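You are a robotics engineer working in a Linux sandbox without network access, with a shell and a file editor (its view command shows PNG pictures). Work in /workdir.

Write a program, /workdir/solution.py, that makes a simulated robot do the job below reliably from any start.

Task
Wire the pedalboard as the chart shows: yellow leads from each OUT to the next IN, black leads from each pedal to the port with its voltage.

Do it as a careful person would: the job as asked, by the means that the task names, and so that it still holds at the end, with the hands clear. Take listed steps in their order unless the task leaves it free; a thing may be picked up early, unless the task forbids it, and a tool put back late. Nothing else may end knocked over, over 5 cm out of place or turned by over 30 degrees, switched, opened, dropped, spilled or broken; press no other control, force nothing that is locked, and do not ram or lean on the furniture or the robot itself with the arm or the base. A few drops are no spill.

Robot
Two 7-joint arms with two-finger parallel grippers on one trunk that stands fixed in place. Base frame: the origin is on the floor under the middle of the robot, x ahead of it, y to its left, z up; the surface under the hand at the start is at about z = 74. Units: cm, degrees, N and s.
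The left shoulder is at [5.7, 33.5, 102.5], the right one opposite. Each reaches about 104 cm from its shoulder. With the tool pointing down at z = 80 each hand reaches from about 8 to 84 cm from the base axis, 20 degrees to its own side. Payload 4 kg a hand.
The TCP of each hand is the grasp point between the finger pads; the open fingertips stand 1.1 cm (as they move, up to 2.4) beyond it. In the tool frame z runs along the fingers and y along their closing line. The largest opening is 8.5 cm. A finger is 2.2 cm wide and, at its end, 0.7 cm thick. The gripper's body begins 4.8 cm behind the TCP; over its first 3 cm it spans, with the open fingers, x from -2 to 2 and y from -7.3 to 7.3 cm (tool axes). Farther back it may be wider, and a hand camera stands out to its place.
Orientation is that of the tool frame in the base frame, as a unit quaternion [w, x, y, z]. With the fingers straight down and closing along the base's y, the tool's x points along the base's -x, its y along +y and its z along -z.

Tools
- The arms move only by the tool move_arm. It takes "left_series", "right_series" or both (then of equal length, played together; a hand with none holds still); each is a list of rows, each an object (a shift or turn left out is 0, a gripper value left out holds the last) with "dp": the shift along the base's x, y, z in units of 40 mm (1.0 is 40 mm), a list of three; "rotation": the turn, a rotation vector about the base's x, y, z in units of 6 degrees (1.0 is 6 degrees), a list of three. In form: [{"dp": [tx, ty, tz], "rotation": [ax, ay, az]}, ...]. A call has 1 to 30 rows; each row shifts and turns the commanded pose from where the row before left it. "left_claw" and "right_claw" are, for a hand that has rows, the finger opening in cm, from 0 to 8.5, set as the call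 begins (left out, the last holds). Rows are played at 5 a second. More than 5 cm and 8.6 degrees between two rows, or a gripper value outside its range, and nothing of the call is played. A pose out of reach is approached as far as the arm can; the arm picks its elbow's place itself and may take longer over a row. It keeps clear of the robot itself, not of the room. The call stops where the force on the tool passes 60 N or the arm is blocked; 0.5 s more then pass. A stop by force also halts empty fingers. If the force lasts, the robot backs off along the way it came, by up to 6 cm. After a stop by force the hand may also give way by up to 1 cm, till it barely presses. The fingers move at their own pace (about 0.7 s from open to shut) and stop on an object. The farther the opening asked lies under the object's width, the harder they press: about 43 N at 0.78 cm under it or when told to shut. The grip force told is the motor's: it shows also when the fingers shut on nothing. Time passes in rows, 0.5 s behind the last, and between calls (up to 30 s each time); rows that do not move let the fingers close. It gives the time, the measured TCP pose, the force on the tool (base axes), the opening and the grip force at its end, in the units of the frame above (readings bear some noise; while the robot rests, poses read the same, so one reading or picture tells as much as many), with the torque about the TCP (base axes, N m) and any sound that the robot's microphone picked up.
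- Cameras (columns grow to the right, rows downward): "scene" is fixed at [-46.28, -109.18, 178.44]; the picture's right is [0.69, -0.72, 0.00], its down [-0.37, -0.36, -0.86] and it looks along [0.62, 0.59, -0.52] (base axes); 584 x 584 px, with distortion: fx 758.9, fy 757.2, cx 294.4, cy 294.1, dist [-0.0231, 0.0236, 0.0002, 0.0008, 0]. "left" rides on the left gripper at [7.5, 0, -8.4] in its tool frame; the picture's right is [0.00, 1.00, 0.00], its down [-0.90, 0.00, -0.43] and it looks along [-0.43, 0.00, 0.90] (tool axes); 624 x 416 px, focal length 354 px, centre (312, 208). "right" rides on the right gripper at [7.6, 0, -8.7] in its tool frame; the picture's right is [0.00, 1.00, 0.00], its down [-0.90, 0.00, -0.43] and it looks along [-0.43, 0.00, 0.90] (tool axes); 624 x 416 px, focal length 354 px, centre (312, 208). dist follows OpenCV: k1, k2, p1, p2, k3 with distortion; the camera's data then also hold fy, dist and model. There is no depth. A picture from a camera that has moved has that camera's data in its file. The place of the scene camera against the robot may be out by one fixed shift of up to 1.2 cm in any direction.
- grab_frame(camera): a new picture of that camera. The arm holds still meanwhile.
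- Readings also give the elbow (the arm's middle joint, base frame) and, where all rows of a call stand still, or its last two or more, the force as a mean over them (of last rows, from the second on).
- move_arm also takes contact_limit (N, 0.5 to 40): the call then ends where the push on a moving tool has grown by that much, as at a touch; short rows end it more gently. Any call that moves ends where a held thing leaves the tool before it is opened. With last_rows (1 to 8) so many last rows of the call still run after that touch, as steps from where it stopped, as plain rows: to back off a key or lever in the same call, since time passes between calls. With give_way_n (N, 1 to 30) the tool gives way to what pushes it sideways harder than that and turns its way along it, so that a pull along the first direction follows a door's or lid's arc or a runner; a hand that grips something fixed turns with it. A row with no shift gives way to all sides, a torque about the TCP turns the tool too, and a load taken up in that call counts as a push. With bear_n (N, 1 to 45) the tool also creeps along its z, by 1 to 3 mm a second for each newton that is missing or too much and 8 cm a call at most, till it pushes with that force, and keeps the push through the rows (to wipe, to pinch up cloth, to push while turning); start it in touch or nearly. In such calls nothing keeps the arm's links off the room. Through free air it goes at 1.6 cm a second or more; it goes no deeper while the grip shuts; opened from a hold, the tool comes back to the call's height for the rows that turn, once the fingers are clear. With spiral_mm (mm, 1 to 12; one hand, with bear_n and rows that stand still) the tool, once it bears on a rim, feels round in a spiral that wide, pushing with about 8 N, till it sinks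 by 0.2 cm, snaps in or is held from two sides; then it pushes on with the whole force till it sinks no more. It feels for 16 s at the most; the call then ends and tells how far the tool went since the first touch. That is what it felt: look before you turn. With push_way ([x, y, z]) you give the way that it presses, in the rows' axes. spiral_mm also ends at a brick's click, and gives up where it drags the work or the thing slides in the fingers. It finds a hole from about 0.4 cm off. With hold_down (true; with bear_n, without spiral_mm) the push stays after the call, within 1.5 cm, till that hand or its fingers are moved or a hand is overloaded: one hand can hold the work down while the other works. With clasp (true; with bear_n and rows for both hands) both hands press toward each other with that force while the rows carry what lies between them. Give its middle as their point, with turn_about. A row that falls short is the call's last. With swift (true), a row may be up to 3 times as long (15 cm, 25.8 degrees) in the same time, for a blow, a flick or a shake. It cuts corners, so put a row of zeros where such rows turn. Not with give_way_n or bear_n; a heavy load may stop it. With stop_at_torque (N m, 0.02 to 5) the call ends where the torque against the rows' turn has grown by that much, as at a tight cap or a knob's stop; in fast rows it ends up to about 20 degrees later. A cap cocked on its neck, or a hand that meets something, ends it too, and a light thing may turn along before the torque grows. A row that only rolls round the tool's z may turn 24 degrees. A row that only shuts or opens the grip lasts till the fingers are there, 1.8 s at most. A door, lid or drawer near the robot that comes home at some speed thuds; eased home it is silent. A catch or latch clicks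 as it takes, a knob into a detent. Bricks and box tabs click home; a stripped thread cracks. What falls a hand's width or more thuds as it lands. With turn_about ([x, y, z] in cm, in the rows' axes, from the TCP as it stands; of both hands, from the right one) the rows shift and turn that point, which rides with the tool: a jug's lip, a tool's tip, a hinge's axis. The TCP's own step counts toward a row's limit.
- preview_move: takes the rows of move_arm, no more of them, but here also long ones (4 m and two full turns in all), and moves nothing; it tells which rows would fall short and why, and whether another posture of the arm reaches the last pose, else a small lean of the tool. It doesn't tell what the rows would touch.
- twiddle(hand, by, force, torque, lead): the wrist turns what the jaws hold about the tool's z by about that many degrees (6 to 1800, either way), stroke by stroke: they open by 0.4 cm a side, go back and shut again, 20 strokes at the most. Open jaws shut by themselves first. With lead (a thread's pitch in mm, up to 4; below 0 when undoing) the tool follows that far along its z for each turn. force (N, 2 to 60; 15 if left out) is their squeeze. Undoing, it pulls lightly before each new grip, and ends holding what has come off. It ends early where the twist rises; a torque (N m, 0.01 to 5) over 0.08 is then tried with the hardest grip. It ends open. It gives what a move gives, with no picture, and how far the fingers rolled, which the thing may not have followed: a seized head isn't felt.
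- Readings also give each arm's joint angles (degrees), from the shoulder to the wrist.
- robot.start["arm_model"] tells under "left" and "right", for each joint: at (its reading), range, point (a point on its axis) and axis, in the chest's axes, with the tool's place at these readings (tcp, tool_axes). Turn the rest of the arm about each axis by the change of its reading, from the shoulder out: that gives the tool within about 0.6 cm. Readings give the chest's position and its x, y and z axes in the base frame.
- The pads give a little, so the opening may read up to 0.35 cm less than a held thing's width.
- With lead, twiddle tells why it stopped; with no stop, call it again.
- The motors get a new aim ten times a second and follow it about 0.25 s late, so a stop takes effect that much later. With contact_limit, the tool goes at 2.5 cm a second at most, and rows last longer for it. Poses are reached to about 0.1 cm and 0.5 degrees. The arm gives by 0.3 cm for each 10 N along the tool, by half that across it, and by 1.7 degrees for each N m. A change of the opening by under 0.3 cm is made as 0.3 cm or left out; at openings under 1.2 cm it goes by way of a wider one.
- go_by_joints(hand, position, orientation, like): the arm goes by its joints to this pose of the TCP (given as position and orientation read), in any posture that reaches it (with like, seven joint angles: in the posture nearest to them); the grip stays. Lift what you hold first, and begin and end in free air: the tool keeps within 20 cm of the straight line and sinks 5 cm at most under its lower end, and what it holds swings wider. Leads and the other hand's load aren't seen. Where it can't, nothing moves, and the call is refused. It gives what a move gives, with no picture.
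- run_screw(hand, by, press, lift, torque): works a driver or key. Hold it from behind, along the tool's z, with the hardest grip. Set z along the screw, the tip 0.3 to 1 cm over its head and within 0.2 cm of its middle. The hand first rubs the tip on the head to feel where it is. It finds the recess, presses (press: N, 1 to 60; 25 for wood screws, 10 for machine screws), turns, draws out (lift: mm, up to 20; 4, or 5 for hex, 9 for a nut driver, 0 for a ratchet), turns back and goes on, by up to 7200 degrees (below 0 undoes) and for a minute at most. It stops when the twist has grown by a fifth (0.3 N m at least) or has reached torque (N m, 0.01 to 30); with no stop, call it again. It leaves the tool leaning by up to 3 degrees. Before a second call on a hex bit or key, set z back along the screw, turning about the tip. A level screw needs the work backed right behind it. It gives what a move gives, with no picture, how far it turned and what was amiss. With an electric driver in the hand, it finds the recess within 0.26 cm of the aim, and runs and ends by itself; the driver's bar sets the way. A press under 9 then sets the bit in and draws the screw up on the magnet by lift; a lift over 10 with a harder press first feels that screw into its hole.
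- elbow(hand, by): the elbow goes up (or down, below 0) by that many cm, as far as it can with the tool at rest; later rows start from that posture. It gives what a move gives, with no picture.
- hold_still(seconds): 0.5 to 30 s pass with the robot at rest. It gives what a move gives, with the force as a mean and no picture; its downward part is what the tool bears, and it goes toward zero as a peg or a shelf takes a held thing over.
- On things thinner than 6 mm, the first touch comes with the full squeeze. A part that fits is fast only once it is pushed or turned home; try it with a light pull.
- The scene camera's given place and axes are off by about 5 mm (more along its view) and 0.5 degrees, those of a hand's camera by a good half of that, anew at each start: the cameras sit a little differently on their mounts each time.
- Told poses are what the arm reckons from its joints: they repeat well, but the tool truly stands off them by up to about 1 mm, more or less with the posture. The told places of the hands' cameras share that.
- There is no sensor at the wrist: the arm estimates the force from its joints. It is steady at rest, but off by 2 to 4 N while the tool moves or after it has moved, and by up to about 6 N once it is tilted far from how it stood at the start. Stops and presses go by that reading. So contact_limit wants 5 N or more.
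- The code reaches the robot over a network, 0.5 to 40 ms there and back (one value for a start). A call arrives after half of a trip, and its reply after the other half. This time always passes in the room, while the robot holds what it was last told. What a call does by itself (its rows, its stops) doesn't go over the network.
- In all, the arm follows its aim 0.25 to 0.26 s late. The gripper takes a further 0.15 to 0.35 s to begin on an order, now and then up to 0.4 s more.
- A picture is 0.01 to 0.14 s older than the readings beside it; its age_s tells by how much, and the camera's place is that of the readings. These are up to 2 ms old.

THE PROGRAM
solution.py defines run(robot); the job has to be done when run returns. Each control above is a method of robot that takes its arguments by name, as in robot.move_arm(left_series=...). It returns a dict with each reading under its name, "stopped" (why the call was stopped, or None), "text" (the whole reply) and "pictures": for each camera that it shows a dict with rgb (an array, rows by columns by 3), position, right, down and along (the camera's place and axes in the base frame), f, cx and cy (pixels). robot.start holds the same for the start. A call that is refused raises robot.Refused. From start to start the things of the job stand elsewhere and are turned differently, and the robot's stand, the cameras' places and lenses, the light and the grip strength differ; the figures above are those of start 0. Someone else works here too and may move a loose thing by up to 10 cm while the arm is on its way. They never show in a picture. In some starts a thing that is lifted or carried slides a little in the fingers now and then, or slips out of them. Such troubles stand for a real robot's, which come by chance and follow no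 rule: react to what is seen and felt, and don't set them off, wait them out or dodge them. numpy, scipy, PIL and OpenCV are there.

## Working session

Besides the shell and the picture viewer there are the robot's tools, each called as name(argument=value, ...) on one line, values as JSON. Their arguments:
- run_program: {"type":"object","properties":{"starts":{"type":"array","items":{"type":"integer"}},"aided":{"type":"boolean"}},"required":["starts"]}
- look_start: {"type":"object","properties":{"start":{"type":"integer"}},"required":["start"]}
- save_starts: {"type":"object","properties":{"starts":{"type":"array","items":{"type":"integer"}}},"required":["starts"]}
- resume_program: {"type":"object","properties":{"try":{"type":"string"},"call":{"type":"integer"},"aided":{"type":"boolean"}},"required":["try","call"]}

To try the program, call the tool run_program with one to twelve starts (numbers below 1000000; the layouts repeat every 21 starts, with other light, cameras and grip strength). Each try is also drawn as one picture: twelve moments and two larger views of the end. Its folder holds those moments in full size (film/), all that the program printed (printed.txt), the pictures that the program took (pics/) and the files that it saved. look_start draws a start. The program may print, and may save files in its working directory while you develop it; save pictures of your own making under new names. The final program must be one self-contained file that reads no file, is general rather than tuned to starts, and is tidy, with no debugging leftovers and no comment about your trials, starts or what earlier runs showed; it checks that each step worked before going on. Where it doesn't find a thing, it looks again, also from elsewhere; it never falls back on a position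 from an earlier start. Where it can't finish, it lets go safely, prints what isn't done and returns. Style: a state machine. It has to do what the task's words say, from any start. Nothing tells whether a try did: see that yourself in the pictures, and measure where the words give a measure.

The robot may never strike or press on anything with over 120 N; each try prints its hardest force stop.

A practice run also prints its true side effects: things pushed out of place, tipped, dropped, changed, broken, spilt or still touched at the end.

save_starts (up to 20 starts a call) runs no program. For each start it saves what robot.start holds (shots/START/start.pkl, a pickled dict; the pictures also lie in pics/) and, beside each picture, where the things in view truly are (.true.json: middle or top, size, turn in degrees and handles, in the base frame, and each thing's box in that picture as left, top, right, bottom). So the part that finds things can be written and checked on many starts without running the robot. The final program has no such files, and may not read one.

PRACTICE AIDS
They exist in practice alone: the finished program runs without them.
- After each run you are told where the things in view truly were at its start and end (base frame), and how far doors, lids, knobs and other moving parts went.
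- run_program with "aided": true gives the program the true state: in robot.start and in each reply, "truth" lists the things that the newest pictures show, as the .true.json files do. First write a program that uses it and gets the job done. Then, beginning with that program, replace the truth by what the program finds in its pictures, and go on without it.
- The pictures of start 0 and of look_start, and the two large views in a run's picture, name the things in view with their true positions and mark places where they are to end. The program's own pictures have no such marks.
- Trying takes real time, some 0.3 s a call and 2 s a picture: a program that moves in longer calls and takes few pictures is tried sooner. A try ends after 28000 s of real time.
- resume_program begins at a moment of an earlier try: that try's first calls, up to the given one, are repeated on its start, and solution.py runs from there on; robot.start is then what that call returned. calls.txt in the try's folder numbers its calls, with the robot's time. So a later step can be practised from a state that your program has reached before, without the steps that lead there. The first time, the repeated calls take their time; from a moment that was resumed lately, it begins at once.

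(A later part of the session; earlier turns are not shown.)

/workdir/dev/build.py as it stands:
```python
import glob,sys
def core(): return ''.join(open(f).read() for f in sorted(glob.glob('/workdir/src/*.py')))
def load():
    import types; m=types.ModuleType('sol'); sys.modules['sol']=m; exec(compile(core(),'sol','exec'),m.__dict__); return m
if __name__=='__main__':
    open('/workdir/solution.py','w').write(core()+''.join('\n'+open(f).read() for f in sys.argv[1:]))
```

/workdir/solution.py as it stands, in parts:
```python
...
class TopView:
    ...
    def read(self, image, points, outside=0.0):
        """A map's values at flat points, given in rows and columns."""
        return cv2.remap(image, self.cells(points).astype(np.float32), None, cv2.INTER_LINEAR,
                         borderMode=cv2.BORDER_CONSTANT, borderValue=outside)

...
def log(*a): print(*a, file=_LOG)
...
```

View /workdir/tmp/v.png

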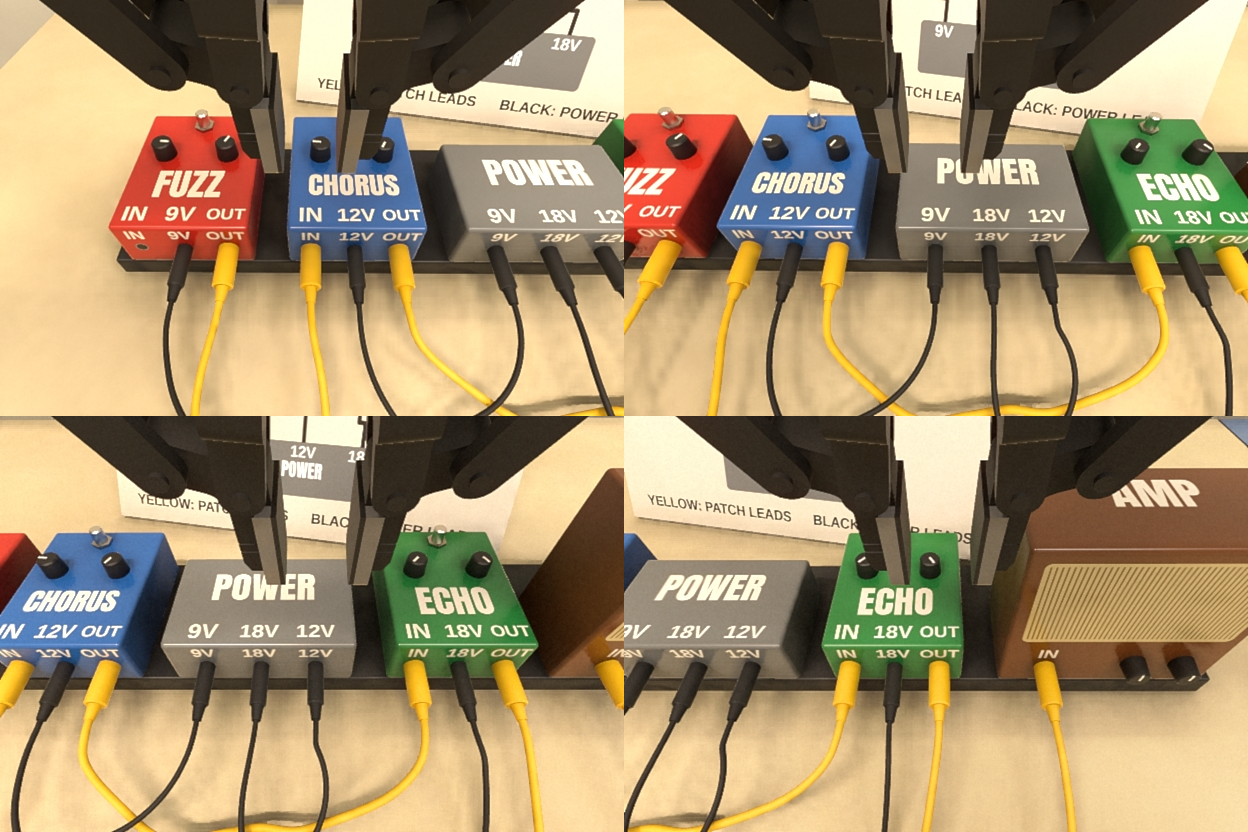

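```bash
cd /workdir && python3 dev/build.py && wc -l solution.py && python3 -m py_compile solution.py && (python3 -m pyflakes solution.py 2>&1 | head); grep -n -i "open(\|pickle\|truth\|print(\|trial\|debug\|start [0-9]\|TODO\|imwrite\|sleep" solution.py; awk 'length>140' solution.py | wc -l; awk '{ if (length>m) m=length } END {print m}' solution.py; python3 - <<'E'
import ast,re
s=open('/workdir/solution.py').read(); t=ast.parse(s); names=set()
for n in ast.walk(t):
    if isinstance(n,(ast.FunctionDef,ast.ClassDef)): names.add(n.name)
for n in t.body:
    if isinstance(n,ast.Assign): names|={x.id for tg in n.targets for x in ast.walk(tg) if isinstance(x,ast.Name)}
    if isinstance(n,(ast.Import,ast.ImportFrom)): names|={(a.asname or a.name) for a in n.names}
print('used once:',[n for n in sorted(names) if len(re.findall(r'\b'+n+r'\b',s))<2 and ('State.'+n.upper()) not in s])
E
sed -n 1,30p solution.py; ls runs/032_start54616 | grep -v "pkl\|npz" | head; ls runs/032_start54616/pics | tail -3
```

```text
2125 solution.py
python3.13: No module named pyflakes
2116:            print("Not done: the board, its sockets or the chart could not be read; nothing was wired.")
2118:            print(f"Not done: {link}.")
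2120:            print(f"Not done: {link}; these sockets hold different leads.")
0
138
used once: []
"""Wire a pedalboard: patch leads along the chart's signal chain, power leads to the matching ports.

The program is a state machine (see Job). It finds the board, calibrates the hand cameras on its
sockets and reads their labels and the chart. Then it surveys the leads and moves one plug at a time,
checking each step, until every link is made. Lengths are in cm, angles in degrees, forces in N.
Places are given in the board's frame: u into the sockets, v to the left along them, h over the table.
"""
import itertools
import math
from dataclasses import dataclass, replace
from enum import Enum, auto
from functools import cached_property

import cv2
import numpy as np
from scipy.ndimage import median_filter
from scipy.optimize import least_squares
from scipy.spatial import cKDTree
from scipy.spatial.transform import Rotation

HANDS = ("left", "right")
SIDE = {"left": 1.0, "right": -1.0}
INWARD, LEFTWARD, UP = np.eye(3)
ROUGH_TABLE_Z = 74.0


# ---------------------------------------------------------------- geometry

def heading(yaw, pitch=0.0):
    """Unit vector(s) that point along yaw and rise by pitch."""
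calls.txt
film
film.png
log.txt
pics
printed.txt
solution.py
788_left.png
790_right.json
790_right.png
```

```bash
cd /workdir && cat src/c_arms.py
```

```text
# ---------------------------------------------------------------- the arms

FAST, TURN_PACE = 4.5, 7.5          # cm and degrees for one row
ARM_GIVE = 0.055                    # cm for each N of push
WRIST_BACK = 30.95                  # from the TCP to the wrist's centre
WRIST_REACH = (25.5, 71.5)          # from the shoulder
CAMERA_PLACE, CAMERA_PITCH = np.array([7.5, 0.0, -8.4]), 25.5
SWING_H = 36.0                      # an arm changes its posture with the TCP this high
LEAST_LEEWAY, AMPLE_LEEWAY = 3.0, 12.0
WORK_POSTURE = [-56, 39, -92, 91, -140, -94, -36]       # elbow out, wrist free to turn both ways


def other(hand):
    return HANDS[hand == "left"]


def in_steps(path, pace, turn_pace):
    """Poses in even steps through those of a path."""
    poses = path[:1]
    for now, goal in zip(path, path[1:]):
        count = math.ceil(max(np.linalg.norm(goal.place - now.place) / pace,
                              np.linalg.norm(goal.angles - now.angles) / turn_pace, 1e-3))
        poses += [now.toward(goal, (step + 1) / count) for step in range(count)]
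    return poses


class Snagged(Exception):
    """A hand was stopped by a force that nothing it did should cause."""

    def __init__(self, hand):
        self.hand = hand


class Chain:
    """A model of one arm's joints; like the robot, it follows a path with the least joint motion."""

    def __init__(self, model, chest):
        self.zero, self.limits = np.array(model["at"]), np.array(model["range"])
        self.points, self.axes = np.array(model["point"]) + chest, unit(np.array(model["axis"]))
        self.tcp, self.tool_axes = np.array(model["tcp"]) + chest, np.array(model["tool_axes"]).T

    def tool(self, joints):
        """The TCP's place and axes in the base frame, and how each joint shifts and turns it."""
        turn, shift, points, axes = np.eye(3), np.zeros(3), [], []
        bends = Rotation.from_rotvec(self.axes * (joints - self.zero)[:, None], degrees=True).as_matrix()
        for point, axis, bend in zip(self.points, self.axes, bends):
            points.append(turn @ point + shift)
            axes.append(turn @ axis)
            shift, turn = shift + turn @ (point - bend @ point), turn @ bend
        place = turn @ self.tcp + shift
        return place, turn @ self.tool_axes, np.hstack([np.cross(axes, place - points), WRIST_BACK * np.array(axes)]).T

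    def solve(self, joints, place, axes):
        """The posture nearest to the given one that has the tool at a pose close by."""
        for _ in range(3):
            now, now_axes, effect = self.tool(joints)
            error = np.append(place - now, WRIST_BACK * Rotation.from_matrix(axes @ now_axes.T).as_rotvec())
            joints = joints + np.degrees(effect.T @ np.linalg.solve(effect @ effect.T + 4 * np.eye(6), error))
        return joints

    def swings(self, joints):
        """The posture, and others with the elbow swung either way while the tool stays."""
        place, axes, _ = self.tool(joints)
        yield joints
        for sign in (1.0, -1.0):
            swung, way = joints, sign * np.linalg.svd(self.tool(joints)[2])[2][-1]
            for _ in range(6):
                free = np.linalg.svd(self.tool(swung)[2])[2][-1]
                way = free * np.sign(free @ way)
                swung = self.solve(swung + 22.0 * way, place, axes)
                yield swung

    def variants(self, joints):
        """The swings of a posture, each also with the shoulder, the wrist or both bent the other way."""
        for swung, shoulder, wrist in itertools.product(self.swings(joints), (0, 1), (0, 1)):
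            yield wrap(swung * [1, 1 - 2 * shoulder, 1, 1, 1, 1 - 2 * wrist, 1]
                       + 180.0 * np.array([shoulder, 0, shoulder, 0, wrist, 0, wrist]))

    def follow(self, joints, poses):
        """The postures along poses."""
        return np.array([joints := self.solve(joints, place, axes) for place, axes in poses])

    def leeway(self, joints, poses):
        """How many degrees the arm keeps from its limits, its dead points and a low elbow along poses."""
        postures = self.follow(joints, poses)
        to_limits = np.delete(np.minimum(postures - self.limits[:, 0], self.limits[:, 1] - postures), 3, axis=1)
        shoulder, wrist = np.abs(postures[:, [1, 5]].T)
        return min(to_limits.min(), shoulder.min(), postures[:, 3].min() + 4.0, wrist.min() + 4.0, 112.0 - shoulder.max())


class Arms:
    """The robot's controls, in the board's frame."""

    def __init__(self, robot):
        self.robot = robot
        self.reading = dict(robot.start)
        self.frames = {hand: Frame(ROUGH_TABLE_Z * UP, 0.0) for hand in HANDS}
        self.mounts = {hand: np.zeros(6) for hand in HANDS}
        self.chains = {hand: Chain(robot.start["arm_model"][hand], robot.start["chest position"]) for hand in HANDS}
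        self.sounds, self.stop = [], ""

    def call(self, control, **arguments):
        """Use one of the robot's controls and keep its readings; False if it was refused or stopped."""
        try:
            reply = getattr(self.robot, control)(**arguments)
        except self.robot.Refused:
            return False
        self.reading.update(reply)
        self.sounds += [line for line in reply["text"].splitlines() if line.startswith("heard")]
        self.stop = reply.get("stopped") or ""
        if "passed its limit" in self.stop:
            raise Snagged("left" if "left hand" in self.stop else "right")
        return not self.stop

    def heard(self, sound):
        """Whether that sound came since it was last asked for."""
        before = len(self.sounds)
        self.sounds = [line for line in self.sounds if sound not in line]
        return len(self.sounds) < before

    def tool(self, hand):
        """The TCP's place and axes in the base frame."""
        w, x, y, z = self.reading[hand + "_orientation"]
        return np.array(self.reading[hand + "_position"]), Rotation.from_quat([x, y, z, w]).as_matrix()

    def pose(self, hand):
        return self.local(hand, *self.tool(hand))

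    def local(self, hand, place, axes):
        """The pose for a place and axes in the base frame."""
        return Pose.of(self.frames[hand].local(place), self.frames[hand].axes @ axes)

    def based(self, hand, *path):
        """Places and axes in the base frame, in coarse steps along a path."""
        frame = self.frames[hand]
        return [(frame.base(pose.place), frame.axes.T @ pose.axes) for pose in in_steps(list(path), 7.0, 20.0)]

    def opening(self, hand):
        return self.reading[hand + "_opening"]

    def shoulder(self, hand):
        return self.frames[hand].local(self.chains[hand].points[1])

    def rest(self, hand):
        """A pose out of the other arm's way."""
        frame = self.frames[hand]
        return Pose(frame.local([42.0, SIDE[hand] * 44.0, 110.0]), -frame.yaw, 5.0)

    def picture(self, hand):
        """A picture is a little older than its readings, so the arm first comes to rest."""
        self.call("hold_still", seconds=0.5)
        self.call("grab_frame", camera=hand)
        return Picture(hand, self.reading["pictures"][hand], self.opening(hand), self.tool(hand),
                       self.frames[hand], self.mounts[hand])

    def slack(self, hand, places, ways):
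        """How far the wrist stays inside its reach with the TCP at places and the fingers along ways."""
        distance = np.linalg.norm(places - WRIST_BACK * ways - self.shoulder(hand), axis=-1)
        return np.minimum(distance - WRIST_REACH[0], WRIST_REACH[1] - distance)

    def within_reach(self, hand, pose):
        return self.slack(hand, pose.place, pose.axes[:, 2]) > 1.0 and abs(pose.yaw) < 170.0

    def rows(self, hand, path, pace, turn_pace=TURN_PACE):
        """Rows that take the hand from where it is along a path."""
        axes, poses = self.frames[hand].axes, in_steps([self.pose(hand), *path], pace, turn_pace)
        return [{"dp": ((b.place - a.place) @ axes / 4).tolist(),
                 "rotation": (Rotation.from_matrix(b.axes @ a.axes.T).as_rotvec(degrees=True) @ axes / 6).tolist()}
                for a, b in zip(poses, poses[1:])]

    @staticmethod
    def series(rows):
        """Each hand's rows as the arguments of as many calls as they need."""
        count = max(map(len, rows.values()))
        return [{hand + "_series": (own + [{}] * count)[first:min(first + 30, count)] for hand, own in rows.items()}
                for first in range(0, count, 30)]

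    def play(self, rows, **options):
        """Play each hand's rows together; False if a call was stopped."""
        return all(self.call("move_arm", **series, **options) for series in self.series(rows))

    def move(self, paths, pace=FAST, **options):
        """Move the hands along their paths; True if each got to its end."""
        return (self.play({hand: self.rows(hand, path, pace) for hand, path in paths.items()}, **options)
                and all(np.linalg.norm(self.pose(hand).place - path[-1].place) < 1.0 for hand, path in paths.items()))

    def nudge(self, hand, shift, steps=1, **options):
        """Shift the hand's aim, whatever holds the hand off it."""
        return self.play({hand: [{"dp": (shift @ self.frames[hand].axes / 4 / steps).tolist()}] * steps}, **options)

    def press(self, hand, force, path=(), **options):
        """Push toward the sockets with a force, while the hand goes slowly along a path."""
        return self.play({hand: self.rows(hand, path, 1.0, 2.6) or [{}] * 3},
                         bear_n=force, push_way=self.frames[hand].axes[0].tolist(), **options)

    def ease_off(self, hand):
        """Take most of a push toward the sockets off the hand."""
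        load = -self.frames[hand].axes[0] @ self.reading[hand + "_force"]
        if load > 6.0:
            self.nudge(hand, (3.0 - load) * ARM_GIVE * INWARD)

    def grip(self, hand, opening):
        self.play({hand: [{}]}, **{hand + "_claw": float(opening)})

    def take_work_posture(self, hand):
        """Go by the joints to a high pose from which the wrist can turn both ways."""
        return any(self.call("go_by_joints", hand=hand, position=[x, SIDE[hand] * y, z], orientation=[0, 0, 1, 0],
                             like=WORK_POSTURE) for x, y, z in ((44.0, 36.0, 106.0), (42.0, 30.0, 110.0), (38.0, 42.0, 112.0)))

    def take_posture_for(self, hand, path):
        """Change a raised arm's posture, if need be, where it is or over a path's start; False if none follows the path."""
        chain, here, joints = self.chains[hand], self.pose(hand), np.array(self.reading[hand + "_joint angles"])
        present = chain.leeway(joints, self.based(hand, here, *path))
        if present > AMPLE_LEEWAY:
            return True
        options = []
        for start in (here, path[0].at_height(SWING_H)):
            poses = self.based(hand, start, *path)
            for posture in chain.variants(chain.follow(joints, self.based(hand, here, start))[-1]):
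                leeway = chain.leeway(posture, poses)
                gain = min(leeway, AMPLE_LEEWAY + 4.0) - np.abs(posture - joints).sum() / 100.0
                if leeway > LEAST_LEEWAY and (gain > present + 2.0 or present <= LEAST_LEEWAY):
                    options.append((gain, posture, *poses[0]))
        for _, posture, place, axes in sorted(options, key=lambda option: -option[0])[:8]:
            x, y, z, w = Rotation.from_matrix(axes).as_quat().tolist()
            if self.call("go_by_joints", hand=hand, position=place.tolist(), orientation=[w, x, y, z], like=posture.tolist()):
                return True
        return present > LEAST_LEEWAY

    def prepare(self, paths):
        """Get the raised arms ready for their paths; False if they can't follow them."""
        if not all(self.take_posture_for(hand, path) for hand, path in paths.items()):
            return False
        rows = {hand: self.rows(hand, path, pace=40.0, turn_pace=45.0) for hand, path in paths.items()}
        return self.call("preview_move", **self.series(rows)[0]) and "fall short" not in self.reading["text"]


def viewpoint(target, yaw, tilt, distance, below=0.0):
    """The pose that has a target at a distance from the camera, so many degrees nearer than the picture's middle."""
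    pose = Pose(np.zeros(3), yaw, tilt)
    ray = heading(yaw, tilt + CAMERA_PITCH - below - 90.0)
    return pose.shifted(target - distance * ray - pose.axes @ CAMERA_PLACE)
```

run_program(starts=[63001,65102,67203,69304,71408,73509,75613,77717,79819,81920,84014,86106])

```text
start 63001: the program ran to its end; ended at 1166 s after 666 calls; force stops 0; side effects: none; picture: runs/033_start63001/film.png
truly, at the start (base frame, cm): patch lead middle [68.3, 5.5, 74.4]; patch plug middle [69.2, 22.9, 74.7], turned -3.0 degrees; patch plug middle [66.9, -11.7, 74.7], turned -8.0 degrees; patch lead middle [64.5, 16.8, 74.8]; patch plug middle [67.3, 33.8, 74.7], turned -15.0 degrees; patch plug middle [64.9, -0.6, 74.7], turned 7.0 degrees; patch lead middle [59.4, 15.2, 74.4]; patch plug middle [57.1, 32.4, 74.7], turned 8.0 degrees; patch plug middle [61.7, -2.0, 74.7], turned 8.0 degrees; power lead middle [60.8, -38.5, 74.3]; power plug middle [65.4, -20.5, 74.5], turned -15.0 degrees; power plug middle [54.8, -56.1, 74.5], turned -21.0 degrees; power lead middle [58.7, -29.2, 74.5]; power plug middle [56.5, -10.9, 74.5], turned 3.0 degrees; power plug middle [61.7, -47.5, 74.6], turned 6.0 degrees; power lead middle [57.3, -29.8, 74.3]
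truly, at the end (base frame, cm): patch lead middle [60.4, -27.5, 77.0]; patch plug middle [70.2, -24.3, 78.1], turned -90.0 degrees; patch plug middle [70.2, -31.6, 78.1], turned 90.0 degrees; patch lead middle [60.4, 13.1, 76.7]; patch plug middle [70.2, 15.3, 78.1], turned -90.0 degrees; patch plug middle [70.2, 9.5, 78.1], turned 90.0 degrees; patch lead middle [62.5, -7.3, 77.0]; patch plug middle [70.2, 3.3, 78.1], turned -90.0 degrees; patch plug middle [70.2, -18.1, 78.1], turned 90.0 degrees; power lead middle [59.7, -14.3, 76.1]; power plug middle [69.2, -7.4, 78.0], turned -88.0 degrees; power plug middle [69.2, -21.2, 78.1], turned 90.0 degrees; power lead middle [60.8, 7.8, 77.0]; power plug middle [69.2, 18.4, 78.1], turned -90.0 degrees; power plug middle [69.2, -3.6, 78.1], turned 90.0 degrees; power lead middle [60.0, -2.1, 76.7]

start 65102: the program ran to its end; ended at 1125 s after 649 calls; force stops 0; side effects: none; picture: runs/033_start65102/film.png
truly, at the start (base frame, cm): patch lead middle [55.0, 19.5, 74.4]; patch plug middle [54.3, 36.8, 74.7], turned 3.0 degrees; patch plug middle [55.8, 2.1, 74.7], turned 3.0 degrees; patch lead middle [67.2, 11.8, 74.4]; patch plug middle [66.7, 29.1, 74.7], turned 2.0 degrees; patch plug middle [67.7, -5.5, 74.7], turned 2.0 degrees; patch lead middle [64.2, 22.7, 74.4]; patch plug middle [63.4, 40.0, 74.7], turned 3.0 degrees; patch plug middle [65.0, 5.4, 74.7], turned 3.0 degrees; power lead middle [54.7, -26.7, 74.3]; power plug middle [55.1, -8.1, 74.6], turned -1.0 degrees; power plug middle [54.3, -45.3, 74.6], turned -1.0 degrees; power lead middle [61.8, -33.4, 74.3]; power plug middle [65.2, -15.1, 74.6], turned -10.0 degrees; power plug middle [58.2, -51.6, 74.5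], turned -11.0 degrees; power lead middle [66.0, -25.8, 74.3]
truly, at the end (base frame, cm): patch lead middle [60.4, 18.1, 76.8]; patch plug middle [70.2, 20.3, 78.1], turned -90.0 degrees; patch plug middle [70.2, 14.5, 78.1], turned 90.0 degrees; patch lead middle [60.4, -22.5, 77.1]; patch plug middle [70.2, -19.3, 78.1], turned -90.0 degrees; patch plug middle [70.2, -26.6, 78.1], turned 90.0 degrees; patch lead middle [62.5, -2.3, 77.1]; patch plug middle [70.2, 8.3, 78.1], turned -90.0 degrees; patch plug middle [70.2, -13.1, 78.1], turned 90.0 degrees; power lead middle [60.8, 12.7, 77.1]; power plug middle [69.2, 23.4, 78.1], turned -90.0 degrees; power plug middle [69.2, 1.4, 78.1], turned 90.0 degrees; power lead middle [59.6, -9.3, 76.6]; power plug middle [69.2, -2.4, 78.1], turned -90.0 degrees; power plug middle [69.2, -16.2, 78.1], turned 90.0 degrees; power lead middle [60.0, 3.0, 76.8]

start 67203: the program ran to its end; ended at 1040 s after 604 calls; force stops 0; side effects: none; picture: runs/033_start67203/film.png
truly, at the start (base frame, cm): patch lead middle [54.3, 18.0, 74.4]; patch plug middle [54.7, 35.3, 74.7], turned -1.0 degrees; patch plug middle [54.0, 0.6, 74.7], turned -1.0 degrees; patch lead middle [58.4, 11.6, 74.4]; patch plug middle [58.2, 29.0, 74.7], turned 0.0 degrees; patch plug middle [58.5, -5.7, 74.7], turned 0.0 degrees; patch lead middle [65.2, 4.9, 74.4]; patch plug middle [63.6, 22.2, 74.7], turned 5.0 degrees; patch plug middle [66.8, -12.4, 74.7], turned 5.0 degrees; power lead middle [54.0, -31.2, 74.3]; power plug middle [53.3, -12.6, 74.6], turned 2.0 degrees; power plug middle [54.6, -49.7, 74.6], turned 2.0 degrees; power lead middle [57.3, -33.6, 74.3]; power plug middle [57.0, -15.1, 74.6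], turned 1.0 degrees; power plug middle [57.6, -52.2, 74.6], turned 1.0 degrees; power lead middle [63.6, -35.0, 74.3]
truly, at the end (base frame, cm): patch lead middle [60.4, 13.1, 76.7]; patch plug middle [70.2, 15.3, 78.1], turned -90.0 degrees; patch plug middle [70.2, 9.5, 78.1], turned 90.0 degrees; patch lead middle [62.5, -7.3, 77.0]; patch plug middle [70.2, 3.3, 78.1], turned -90.0 degrees; patch plug middle [70.2, -18.1, 78.1], turned 90.0 degrees; patch lead middle [60.4, -27.5, 77.0]; patch plug middle [70.2, -24.3, 78.1], turned -90.0 degrees; patch plug middle [70.2, -31.6, 78.1], turned 90.0 degrees; power lead middle [60.7, 7.6, 77.0]; power plug middle [69.2, 18.4, 78.0], turned -89.0 degrees; power plug middle [69.2, -3.6, 78.1], turned 90.0 degrees; power lead middle [60.0, -2.2, 76.7]; power plug middle [69.2, 6.4, 78.0], turned -90.0 degrees; power plug middle [69.2, -11.2, 78.1], turned 90.0 degrees; power lead middle [59.6, -13.9, 76.4]

start 69304: the program ran to its end; ended at 1133 s after 646 calls; force stops 0; side effects: none; picture: runs/033_start69304/film.png
truly, at the start (base frame, cm): patch lead middle [54.0, 14.7, 74.4]; patch plug middle [53.8, 32.1, 74.7], turned 1.0 degrees; patch plug middle [54.3, -2.6, 74.7], turned 1.0 degrees; patch lead middle [59.6, 16.3, 74.4]; patch plug middle [59.8, 33.7, 74.7], turned -1.0 degrees; patch plug middle [59.3, -1.0, 74.7], turned -1.0 degrees; patch lead middle [65.9, 16.7, 74.4]; patch plug middle [68.1, 33.9, 74.7], turned -7.0 degrees; patch plug middle [63.7, -0.5, 74.7], turned -7.0 degrees; power lead middle [55.6, -30.6, 74.3]; power plug middle [54.9, -12.0, 74.6], turned 2.0 degrees; power plug middle [56.2, -49.1, 74.6], turned 2.0 degrees; power lead middle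 [63.4, -38.1, 74.4]; power plug middle [67.8, -20.1, 74.5], turned -6.0 degrees; power plug middle [58.4, -56.0, 74.5], turned -13.0 degrees; power lead middle [63.6, -33.6, 74.3]
truly, at the end (base frame, cm): patch lead middle [60.4, 13.1, 76.8]; patch plug middle [70.2, 15.3, 78.1], turned -90.0 degrees; patch plug middle [70.2, 9.5, 78.1], turned 90.0 degrees; patch lead middle [60.3, -28.4, 77.6]; patch plug middle [70.2, -24.3, 78.1], turned 90.0 degrees; patch plug middle [70.2, -31.6, 78.1], turned -89.0 degrees; patch lead middle [62.5, -7.3, 77.1]; patch plug middle [70.2, 3.3, 78.1], turned -90.0 degrees; patch plug middle [70.2, -18.1, 78.1], turned 90.0 degrees; power lead middle [60.8, 7.8, 77.1]; power plug middle [69.2, 18.4, 78.1], turned -89.0 degrees; power plug middle [69.2, -3.6, 78.1], turned 90.0 degrees; power lead middle [59.6, -14.2, 76.5]; power plug middle [69.2, -7.4, 78.0], turned -90.0 degrees; power plug middle [69.2, -21.2, 78.1], turned 90.0 degrees; power lead middle [60.0, -2.5, 76.7]

start 71408: the program ran to its end; ended at 1192 s after 672 calls; force stops 0; side effects: none; picture: runs/033_start71408/film.png
truly, at the start (base frame, cm): patch lead middle [55.9, 8.5, 74.4]; patch plug middle [56.0, 25.9, 74.7], turned 0.0 degrees; patch plug middle [55.9, -8.8, 74.7], turned 0.0 degrees; patch lead middle [69.8, 15.3, 74.4]; patch plug middle [73.7, 32.2, 74.7], turned -14.0 degrees; patch plug middle [67.3, -1.9, 74.7], turned -5.0 degrees; patch lead middle [63.5, 8.1, 74.4]; patch plug middle [63.4, 25.5, 74.7], turned 0.0 degrees; patch plug middle [63.6, -9.2, 74.7], turned 0.0 degrees; power lead middle [64.5, -43.6, 74.3]; power plug middle [60.9, -25.3, 74.6], turned 11.0 degrees; power plug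 middle [68.1, -61.8, 74.6], turned 11.0 degrees; power lead middle [67.1, -33.6, 74.3]; power plug middle [66.6, -15.0, 74.6], turned 1.0 degrees; power plug middle [67.5, -52.1, 74.6], turned 0.0 degrees; power lead middle [60.8, -35.6, 74.3]
truly, at the end (base frame, cm): patch lead middle [60.4, 8.1, 76.8]; patch plug middle [70.2, 10.3, 78.1], turned -90.0 degrees; patch plug middle [70.2, 4.5, 78.1], turned 90.0 degrees; patch lead middle [60.4, -32.5, 77.1]; patch plug middle [70.2, -29.3, 78.1], turned -90.0 degrees; patch plug middle [70.2, -36.6, 78.1], turned 90.0 degrees; patch lead middle [62.5, -12.3, 77.0]; patch plug middle [70.2, -1.7, 78.1], turned -90.0 degrees; patch plug middle [70.2, -23.1, 78.1], turned 90.0 degrees; power lead middle [60.0, -7.5, 76.6]; power plug middle [69.2, 1.4, 78.0], turned -89.0 degrees; power plug middle [69.2, -16.2, 78.1], turned 90.0 degrees; power lead middle [59.6, -18.9, 76.4]; power plug middle [69.2, -12.4, 78.0], turned -90.0 degrees; power plug middle [69.2, -26.2, 78.0], turned 90.0 degrees; power lead middle [60.9, 2.7, 77.1]

start 73509: the program ran to its end; ended at 1031 s after 601 calls; force stops 0; side effects: none; picture: runs/033_start73509/film.png
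truly, at the start (base frame, cm): patch lead middle [55.2, 28.3, 74.4]; patch plug middle [54.6, 45.6, 74.7], turned 2.0 degrees; patch plug middle [55.7, 11.0, 74.7], turned 2.0 degrees; patch lead middle [59.1, 22.9, 74.4]; patch plug middle [59.1, 40.3, 74.7], turned 0.0 degrees; patch plug middle [59.1, 5.5, 74.7], turned 0.0 degrees; patch lead middle [65.6, 22.3, 74.4]; patch plug middle [68.3, 39.4, 74.7], turned -9.0 degrees; patch plug middle [62.9, 5.2, 74.7], turned -9.0 degrees; power lead middle [64.0, -30.9, 74.4]; power plug middle [68.1, -12.8, 74.5], turned -11.0 degrees; power plug middle [60.3, -49.2, 74.5], turned -11.0 degrees; power lead middle [56.9, -15.4, 74.3]; power plug middle [53.8, 2.8, 74.6], turned 10.0 degrees; power plug middle [60.1, -33.8, 74.6], turned 10.0 degrees; power lead middle [64.4, -23.4, 74.3]
truly, at the end (base frame, cm): patch lead middle [60.4, 23.0, 76.6]; patch plug middle [70.2, 25.3, 78.1], turned -90.0 degrees; patch plug middle [70.2, 19.5, 78.1], turned 90.0 degrees; patch lead middle [62.5, 2.7, 76.9]; patch plug middle [70.2, 13.3, 78.1], turned -90.0 degrees; patch plug middle [70.2, -8.1, 78.1], turned 90.0 degrees; patch lead middle [60.4, -17.6, 77.0]; patch plug middle [70.2, -14.3, 78.1], turned -90.0 degrees; patch plug middle [70.2, -21.6, 78.1], turned 90.0 degrees; power lead middle [59.7, -3.9, 76.3]; power plug middle [69.2, 2.6, 78.1], turned -90.0 degrees; power plug middle [69.2, -11.2, 78.1], turned 90.0 degrees; power lead middle [60.8, 17.5, 77.0]; power plug middle [69.2, 28.4, 78.0], turned -89.0 degrees; power plug middle [69.2, 6.4, 78.1], turned 90.0 degrees; power lead middle [60.0, 7.6, 76.5]

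start 75613: the program ran to its end; ended at 1139 s after 655 calls; force stops 0; side effects: none; picture: runs/033_start75613/film.png
truly, at the start (base frame, cm): patch lead middle [54.4, 14.4, 74.4]; patch plug middle [54.5, 31.8, 74.7], turned 0.0 degrees; patch plug middle [54.3, -2.9, 74.7], turned 0.0 degrees; patch lead middle [68.3, 16.9, 74.4]; patch plug middle [68.4, 34.3, 74.7], turned 0.0 degrees; patch plug middle [68.2, -0.4, 74.7], turned 0.0 degrees; patch lead middle [61.1, 15.6, 74.4]; patch plug middle [60.3, 32.9, 74.7], turned 2.0 degrees; patch plug middle [61.8, -1.8, 74.7], turned 2.0 degrees; power lead middle [54.2, -29.7, 74.3]; power plug middle [54.8, -11.2, 74.6], turned -2.0 degrees; power plug middle [53.6, -48.3, 74.6], turned -2.0 degrees; power lead middle [62.3, -40.0, 74.3]; power plug middle [58.1, -21.9, 74.6], turned 13.0 degrees; power plug middle [66.4, -58.1, 74.6], turned 13.0 degrees; power lead middle [63.2, -25.8, 74.3]
truly, at the end (base frame, cm): patch lead middle [60.4, 13.1, 76.8]; patch plug middle [70.2, 15.3, 78.1], turned -90.0 degrees; patch plug middle [70.2, 9.5, 78.1], turned 90.0 degrees; patch lead middle [60.4, -27.6, 77.0]; patch plug middle [70.2, -24.3, 78.1], turned -90.0 degrees; patch plug middle [70.2, -31.6, 78.1], turned 90.0 degrees; patch lead middle [62.4, -7.3, 77.0]; patch plug middle [70.2, 3.3, 78.1], turned -90.0 degrees; patch plug middle [70.2, -18.1, 78.1], turned 90.0 degrees; power lead middle [60.8, 7.8, 77.1]; power plug middle [69.2, 18.4, 78.1], turned -90.0 degrees; power plug middle [69.2, -3.6, 78.1], turned 90.0 degrees; power lead middle [59.9, -2.6, 76.6]; power plug middle [69.2, 6.4, 78.0], turned -89.0 degrees; power plug middle [69.2, -11.2, 78.1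], turned 90.0 degrees; power lead middle [59.6, -14.0, 76.5]

start 77717: the program ran to its end; ended at 1332 s after 748 calls; force stops 0; side effects: none; picture: runs/033_start77717/film.png
truly, at the start (base frame, cm): patch lead middle [53.9, 12.9, 74.4]; patch plug middle [55.3, 30.2, 74.7], turned -4.0 degrees; patch plug middle [52.5, -4.4, 74.7], turned -4.0 degrees; patch lead middle [69.3, 16.3, 74.4]; patch plug middle [71.1, 33.5, 74.7], turned -6.0 degrees; patch plug middle [67.5, -1.0, 74.7], turned -6.0 degrees; patch lead middle [62.1, 12.8, 74.4]; patch plug middle [63.3, 30.1, 74.7], turned -4.0 degrees; patch plug middle [60.9, -4.5, 74.7], turned -4.0 degrees; power lead middle [55.0, -25.0, 74.3]; power plug middle [57.4, -6.5, 74.6], turned -7.0 degrees; power plug middle [52.6, -43.4, 74.6], turned -7.0 degrees; power lead middle [59.2, -34.4, 74.3]; power plug middle [59.0, -15.9, 74.6], turned 1.0 degrees; power plug middle [59.4, -53.0, 74.6], turned 1.0 degrees; power lead middle [67.4, -29.3, 74.3]
truly, at the end (base frame, cm): patch lead middle [60.4, 13.1, 76.7]; patch plug middle [70.2, 15.3, 78.1], turned -90.0 degrees; patch plug middle [70.2, 9.5, 78.1], turned 90.0 degrees; patch lead middle [60.4, -27.6, 77.0]; patch plug middle [70.2, -24.3, 78.1], turned -90.0 degrees; patch plug middle [70.2, -31.6, 78.1], turned 90.0 degrees; patch lead middle [62.5, -7.3, 77.1]; patch plug middle [70.2, 3.3, 78.1], turned -90.0 degrees; patch plug middle [70.2, -18.1, 78.1], turned 90.0 degrees; power lead middle [60.8, 7.7, 77.1]; power plug middle [69.2, 18.4, 78.1], turned -90.0 degrees; power plug middle [69.2, -3.6, 78.1], turned 90.0 degrees; power lead middle [60.0, -2.0, 76.8]; power plug middle [69.2, 6.4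, 78.1], turned -90.0 degrees; power plug middle [69.2, -11.2, 78.0], turned 89.0 degrees; power lead middle [59.6, -14.1, 76.4]

start 79819: the program ran to its end; ended at 1037 s after 589 calls; force stops 0; side effects: none; picture: runs/033_start79819/film.png
truly, at the start (base frame, cm): patch lead middle [62.2, 12.7, 74.4]; patch plug middle [58.3, 29.5, 74.7], turned 8.0 degrees; patch plug middle [66.3, -4.1, 74.7], turned 10.0 degrees; patch lead middle [56.4, 1.9, 74.4]; patch plug middle [57.1, 19.2, 74.7], turned -2.0 degrees; patch plug middle [55.7, -15.5, 74.7], turned -2.0 degrees; patch lead middle [61.5, 3.8, 74.5]; patch plug middle [66.3, 20.1, 74.7], turned -25.0 degrees; patch plug middle [61.2, -13.5, 74.7], turned 6.0 degrees; power lead middle [54.4, -45.8, 74.3]; power plug middle [54.5, -27.2, 74.6], turned 0.0 degrees; power plug middle [54.2, -64.4, 74.6], turned 0.0 degrees; power lead middle [67.6, -43.5, 74.3]; power plug middle [67.2, -25.0, 74.6], turned 1.0 degrees; power plug middle [67.9, -62.1, 74.6], turned 1.0 degrees; power lead middle [60.6, -45.3, 74.3]
truly, at the end (base frame, cm): patch lead middle [60.4, 3.1, 76.7]; patch plug middle [70.2, 5.3, 78.1], turned -90.0 degrees; patch plug middle [70.2, -0.5, 78.1], turned 90.0 degrees; patch lead middle [60.3, -38.3, 77.5]; patch plug middle [70.2, -34.3, 78.1], turned 90.0 degrees; patch plug middle [70.2, -41.6, 78.1], turned -88.0 degrees; patch lead middle [62.5, -17.3, 77.0]; patch plug middle [70.2, -6.7, 78.1], turned -90.0 degrees; patch plug middle [70.2, -28.1, 78.1], turned 89.0 degrees; power lead middle [60.8, -2.3, 77.0]; power plug middle [69.2, 8.4, 78.0], turned -89.0 degrees; power plug middle [69.2, -13.6, 78.1], turned 90.0 degrees;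 power lead middle [59.6, -24.5, 76.5]; power plug middle [69.2, -17.4, 78.1], turned -90.0 degrees; power plug middle [69.2, -31.2, 78.1], turned 90.0 degrees; power lead middle [60.0, -12.0, 76.7]

start 81920: the program ran to its end; ended at 1067 s after 596 calls; force stops 0; side effects: none; picture: runs/033_start81920/film.png
truly, at the start (base frame, cm): patch lead middle [53.9, 17.3, 74.4]; patch plug middle [53.6, 34.6, 74.7], turned 1.0 degrees; patch plug middle [54.1, -0.1, 74.7], turned 1.0 degrees; patch lead middle [59.0, 15.5, 74.4]; patch plug middle [59.8, 32.9, 74.7], turned -3.0 degrees; patch plug middle [58.1, -1.8, 74.7], turned -3.0 degrees; patch lead middle [65.2, 13.2, 74.4]; patch plug middle [64.3, 30.5, 74.7], turned 3.0 degrees; patch plug middle [66.2, -4.2, 74.7], turned 3.0 degrees; power lead middle [56.0, -30.8, 74.3]; power plug middle [56.2, -12.2, 74.6], turned -1.0 degrees; power plug middle [55.8, -49.3, 74.6], turned -1.0 degrees; power lead middle [69.4, -37.9, 74.3]; power plug middle [68.3, -19.3, 74.6], turned 4.0 degrees; power plug middle [70.7, -56.4, 74.6], turned 4.0 degrees; power lead middle [61.9, -32.4, 74.3]
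truly, at the end (base frame, cm): patch lead middle [60.4, 13.1, 76.6]; patch plug middle [70.2, 15.3, 78.1], turned -91.0 degrees; patch plug middle [70.2, 9.5, 78.1], turned 90.0 degrees; patch lead middle [62.4, -7.3, 77.2]; patch plug middle [70.2, 3.3, 78.1], turned -90.0 degrees; patch plug middle [70.2, -18.1, 78.1], turned 90.0 degrees; patch lead middle [60.3, -28.6, 77.6]; patch plug middle [70.2, -24.3, 78.1], turned 90.0 degrees; patch plug middle [70.2, -31.6, 78.1], turned -90.0 degrees; power lead middle [60.8, 7.8, 77.0]; power plug middle [69.2, 18.4, 78.0], turned -90.0 degrees; power plug middle [69.2, -3.6, 78.1], turned 90.0 degrees; power lead middle [59.9, -14.7, 76.2]; power plug middle [69.2, -7.4, 78.1], turned -90.0 degrees; power plug middle [69.2, -21.2, 78.0], turned 88.0 degrees; power lead middle [60.0, -2.0, 76.9]

start 84014: the program ran to its end; ended at 1183 s after 685 calls; force stops 0; side effects: none; picture: runs/033_start84014/film.png
truly, at the start (base frame, cm): patch lead middle [60.6, 27.6, 74.4]; patch plug middle [55.5, 44.1, 74.7], turned 16.0 degrees; patch plug middle [66.8, 11.4, 74.7], turned 22.0 degrees; patch lead middle [59.0, 17.3, 74.4]; patch plug middle [61.2, 34.4, 74.7], turned -9.0 degrees; patch plug middle [58.0, -0.1, 74.7], turned -1.0 degrees; patch lead middle [64.9, 18.7, 74.4]; patch plug middle [65.8, 36.0, 74.7], turned -3.0 degrees; patch plug middle [64.0, 1.3, 74.7], turned -3.0 degrees; power lead middle [55.4, -22.4, 74.3]; power plug middle [54.9, -3.8, 74.6], turned 2.0 degrees; power plug middle [55.9, -41.0, 74.6], turned 2.0 degrees; power lead middle [64.9, -34.3, 74.3]; power plug middle [67.5, -15.9, 74.6], turned -8.0 degrees; power plug middle [62.2, -52.7,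 74.6], turned -8.0 degrees; power lead middle [63.6, -26.4, 74.3]
truly, at the end (base frame, cm): patch lead middle [60.4, 18.3, 76.7]; patch plug middle [70.2, 20.3, 78.1], turned -90.0 degrees; patch plug middle [70.2, 14.5, 78.1], turned 90.0 degrees; patch lead middle [60.4, -22.5, 77.0]; patch plug middle [70.2, -19.3, 78.1], turned -90.0 degrees; patch plug middle [70.2, -26.6, 78.1], turned 90.0 degrees; patch lead middle [62.4, -2.3, 77.0]; patch plug middle [70.2, 8.3, 78.1], turned -90.0 degrees; patch plug middle [70.2, -13.1, 78.1], turned 90.0 degrees; power lead middle [60.8, 12.7, 77.0]; power plug middle [69.2, 23.4, 78.0], turned -90.0 degrees; power plug middle [69.2, 1.4, 78.0], turned 90.0 degrees; power lead middle [59.6, -9.0, 76.3]; power plug middle [69.2, -2.4, 78.0], turned -90.0 degrees; power plug middle [69.2, -16.2, 78.0], turned 90.0 degrees; power lead middle [60.0, 3.0, 76.8]

start 86106: the program ran to its end; ended at 1397 s after 732 calls; force stops 0; side effects: none; picture: runs/033_start86106/film.png
truly, at the start (base frame, cm): patch lead middle [26.6, 51.4, 74.4]; patch plug middle [14.7, 64.0, 74.7], turned 43.0 degrees; patch plug middle [38.5, 38.8, 74.7], turned 43.0 degrees; patch lead middle [33.6, 50.6, 74.4]; patch plug middle [21.5, 63.0, 74.7], turned 44.0 degrees; patch plug middle [45.8, 38.2, 74.7], turned 44.0 degrees; patch lead middle [37.0, 59.1, 74.4]; patch plug middle [24.4, 71.1, 74.7], turned 46.0 degrees; patch plug middle [49.5, 47.1, 74.7], turned 46.0 degrees; power lead middle [73.2, 17.9, 74.3]; power plug middle [60.3, 31.3, 74.6], turned 44.0 degrees; power plug middle [86.0, 4.5, 74.6], turned 44.0 degrees; power lead middle [57.9, 18.5, 74.3]; power plug middle [46.4, 33.1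, 74.6], turned 39.0 degrees; power plug middle [69.9, 4.3, 74.6], turned 44.0 degrees; power lead middle [60.5, 16.6, 74.4]
truly, at the end (base frame, cm): patch lead middle [33.4, 52.0, 76.7]; patch plug middle [38.9, 60.5, 78.1], turned -46.0 degrees; patch plug middle [43.0, 56.4, 78.1], turned 135.0 degrees; patch lead middle [49.3, 39.0, 77.1]; patch plug middle [47.3, 52.0, 78.1], turned -45.0 degrees; patch plug middle [62.5, 36.9, 78.1], turned 135.0 degrees; patch lead middle [62.2, 23.2, 77.0]; patch plug middle [66.9, 32.5, 78.1], turned -45.0 degrees; patch plug middle [72.0, 27.3, 78.1], turned 136.0 degrees; power lead middle [52.1, 32.1, 76.6]; power plug middle [54.2, 43.7, 78.1], turned -45.0 degrees; power plug middle [64.0, 33.9, 78.1], turned 136.0 degrees; power lead middle [37.7, 48.3, 77.0]; power plug middle [36.0, 61.9, 78.1], turned -45.0 degrees; power plug middle [51.5, 46.4, 78.1], turned 135.0 degrees; power lead middle [44.3, 40.6, 76.8]
```

```bash
cd /workdir && cmp solution.py runs/033_start63001/solution.py && echo same-file && python3 - <<'E'
import glob,json,cv2,numpy as np,re
def aims(r):
    n=0
    for f in glob.glob(r+'/pics/*.json'):
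        if 'scene' in f or 'true' in f: continue
        j=json.load(open(f)); p=j.get('position') or j.get('camera',{}).get('position')
        n+= p[2]<87.6 and abs(np.array(j['right'])@([0,1,0] if int(r.split('start')[1])%21!=6 else [-.707,.707,0]))>0.97
    return n
print('check',[(aims(r),len(re.findall(r'pic \d+ \w+ AIM',open(r+'/log.txt').read()))) for r in sorted(glob.glob('runs/032_*'))])
ims=[]
for r in sorted(glob.glob('runs/033_*')):
    print(r[5:],repr(open(r+'/printed.txt').read()[:150]),'insertion tries',aims(r))
    P=sorted((f for f in glob.glob(r+'/pics/*.png') if 'scene' not in f),key=lambda f:int(f.split('/')[-1].split('_')[0]))
    row=np.hstack([cv2.imread(P[i])[::-1,::-1][150:400] for i in (-9,-4)]).copy()
    cv2.putText(row,r.split('start')[1],(5,240),0,.7,(255,0,255),2); ims.append(row)
cv2.imwrite('tmp/v1.png',np.vstack(ims[:6])); cv2.imwrite('tmp/v2.png',np.vstack(ims[6:]))
E
```

```text
same-file
check [(np.int64(12), 12), (np.int64(12), 13), (np.int64(13), 13), (np.int64(11), 12), (np.int64(12), 12), (np.int64(13), 14), (np.int64(12), 13), (np.int64(12), 12), (np.int64(12), 12), (np.int64(15), 17), (np.int64(12), 12), (np.int64(15), 15)]
033_start63001 '' insertion tries 13
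033_start65102 '' insertion tries 11
033_start67203 '' insertion tries 13
033_start69304 '' insertion tries 13
033_start71408 '' insertion tries 13
033_start73509 '' insertion tries 12
033_start75613 '' insertion tries 11
033_start77717 '' insertion tries 13
033_start79819 '' insertion tries 13
033_start81920 '' insertion tries 12
033_start84014 '' insertion tries 13
033_start86106 '' insertion tries 13
```

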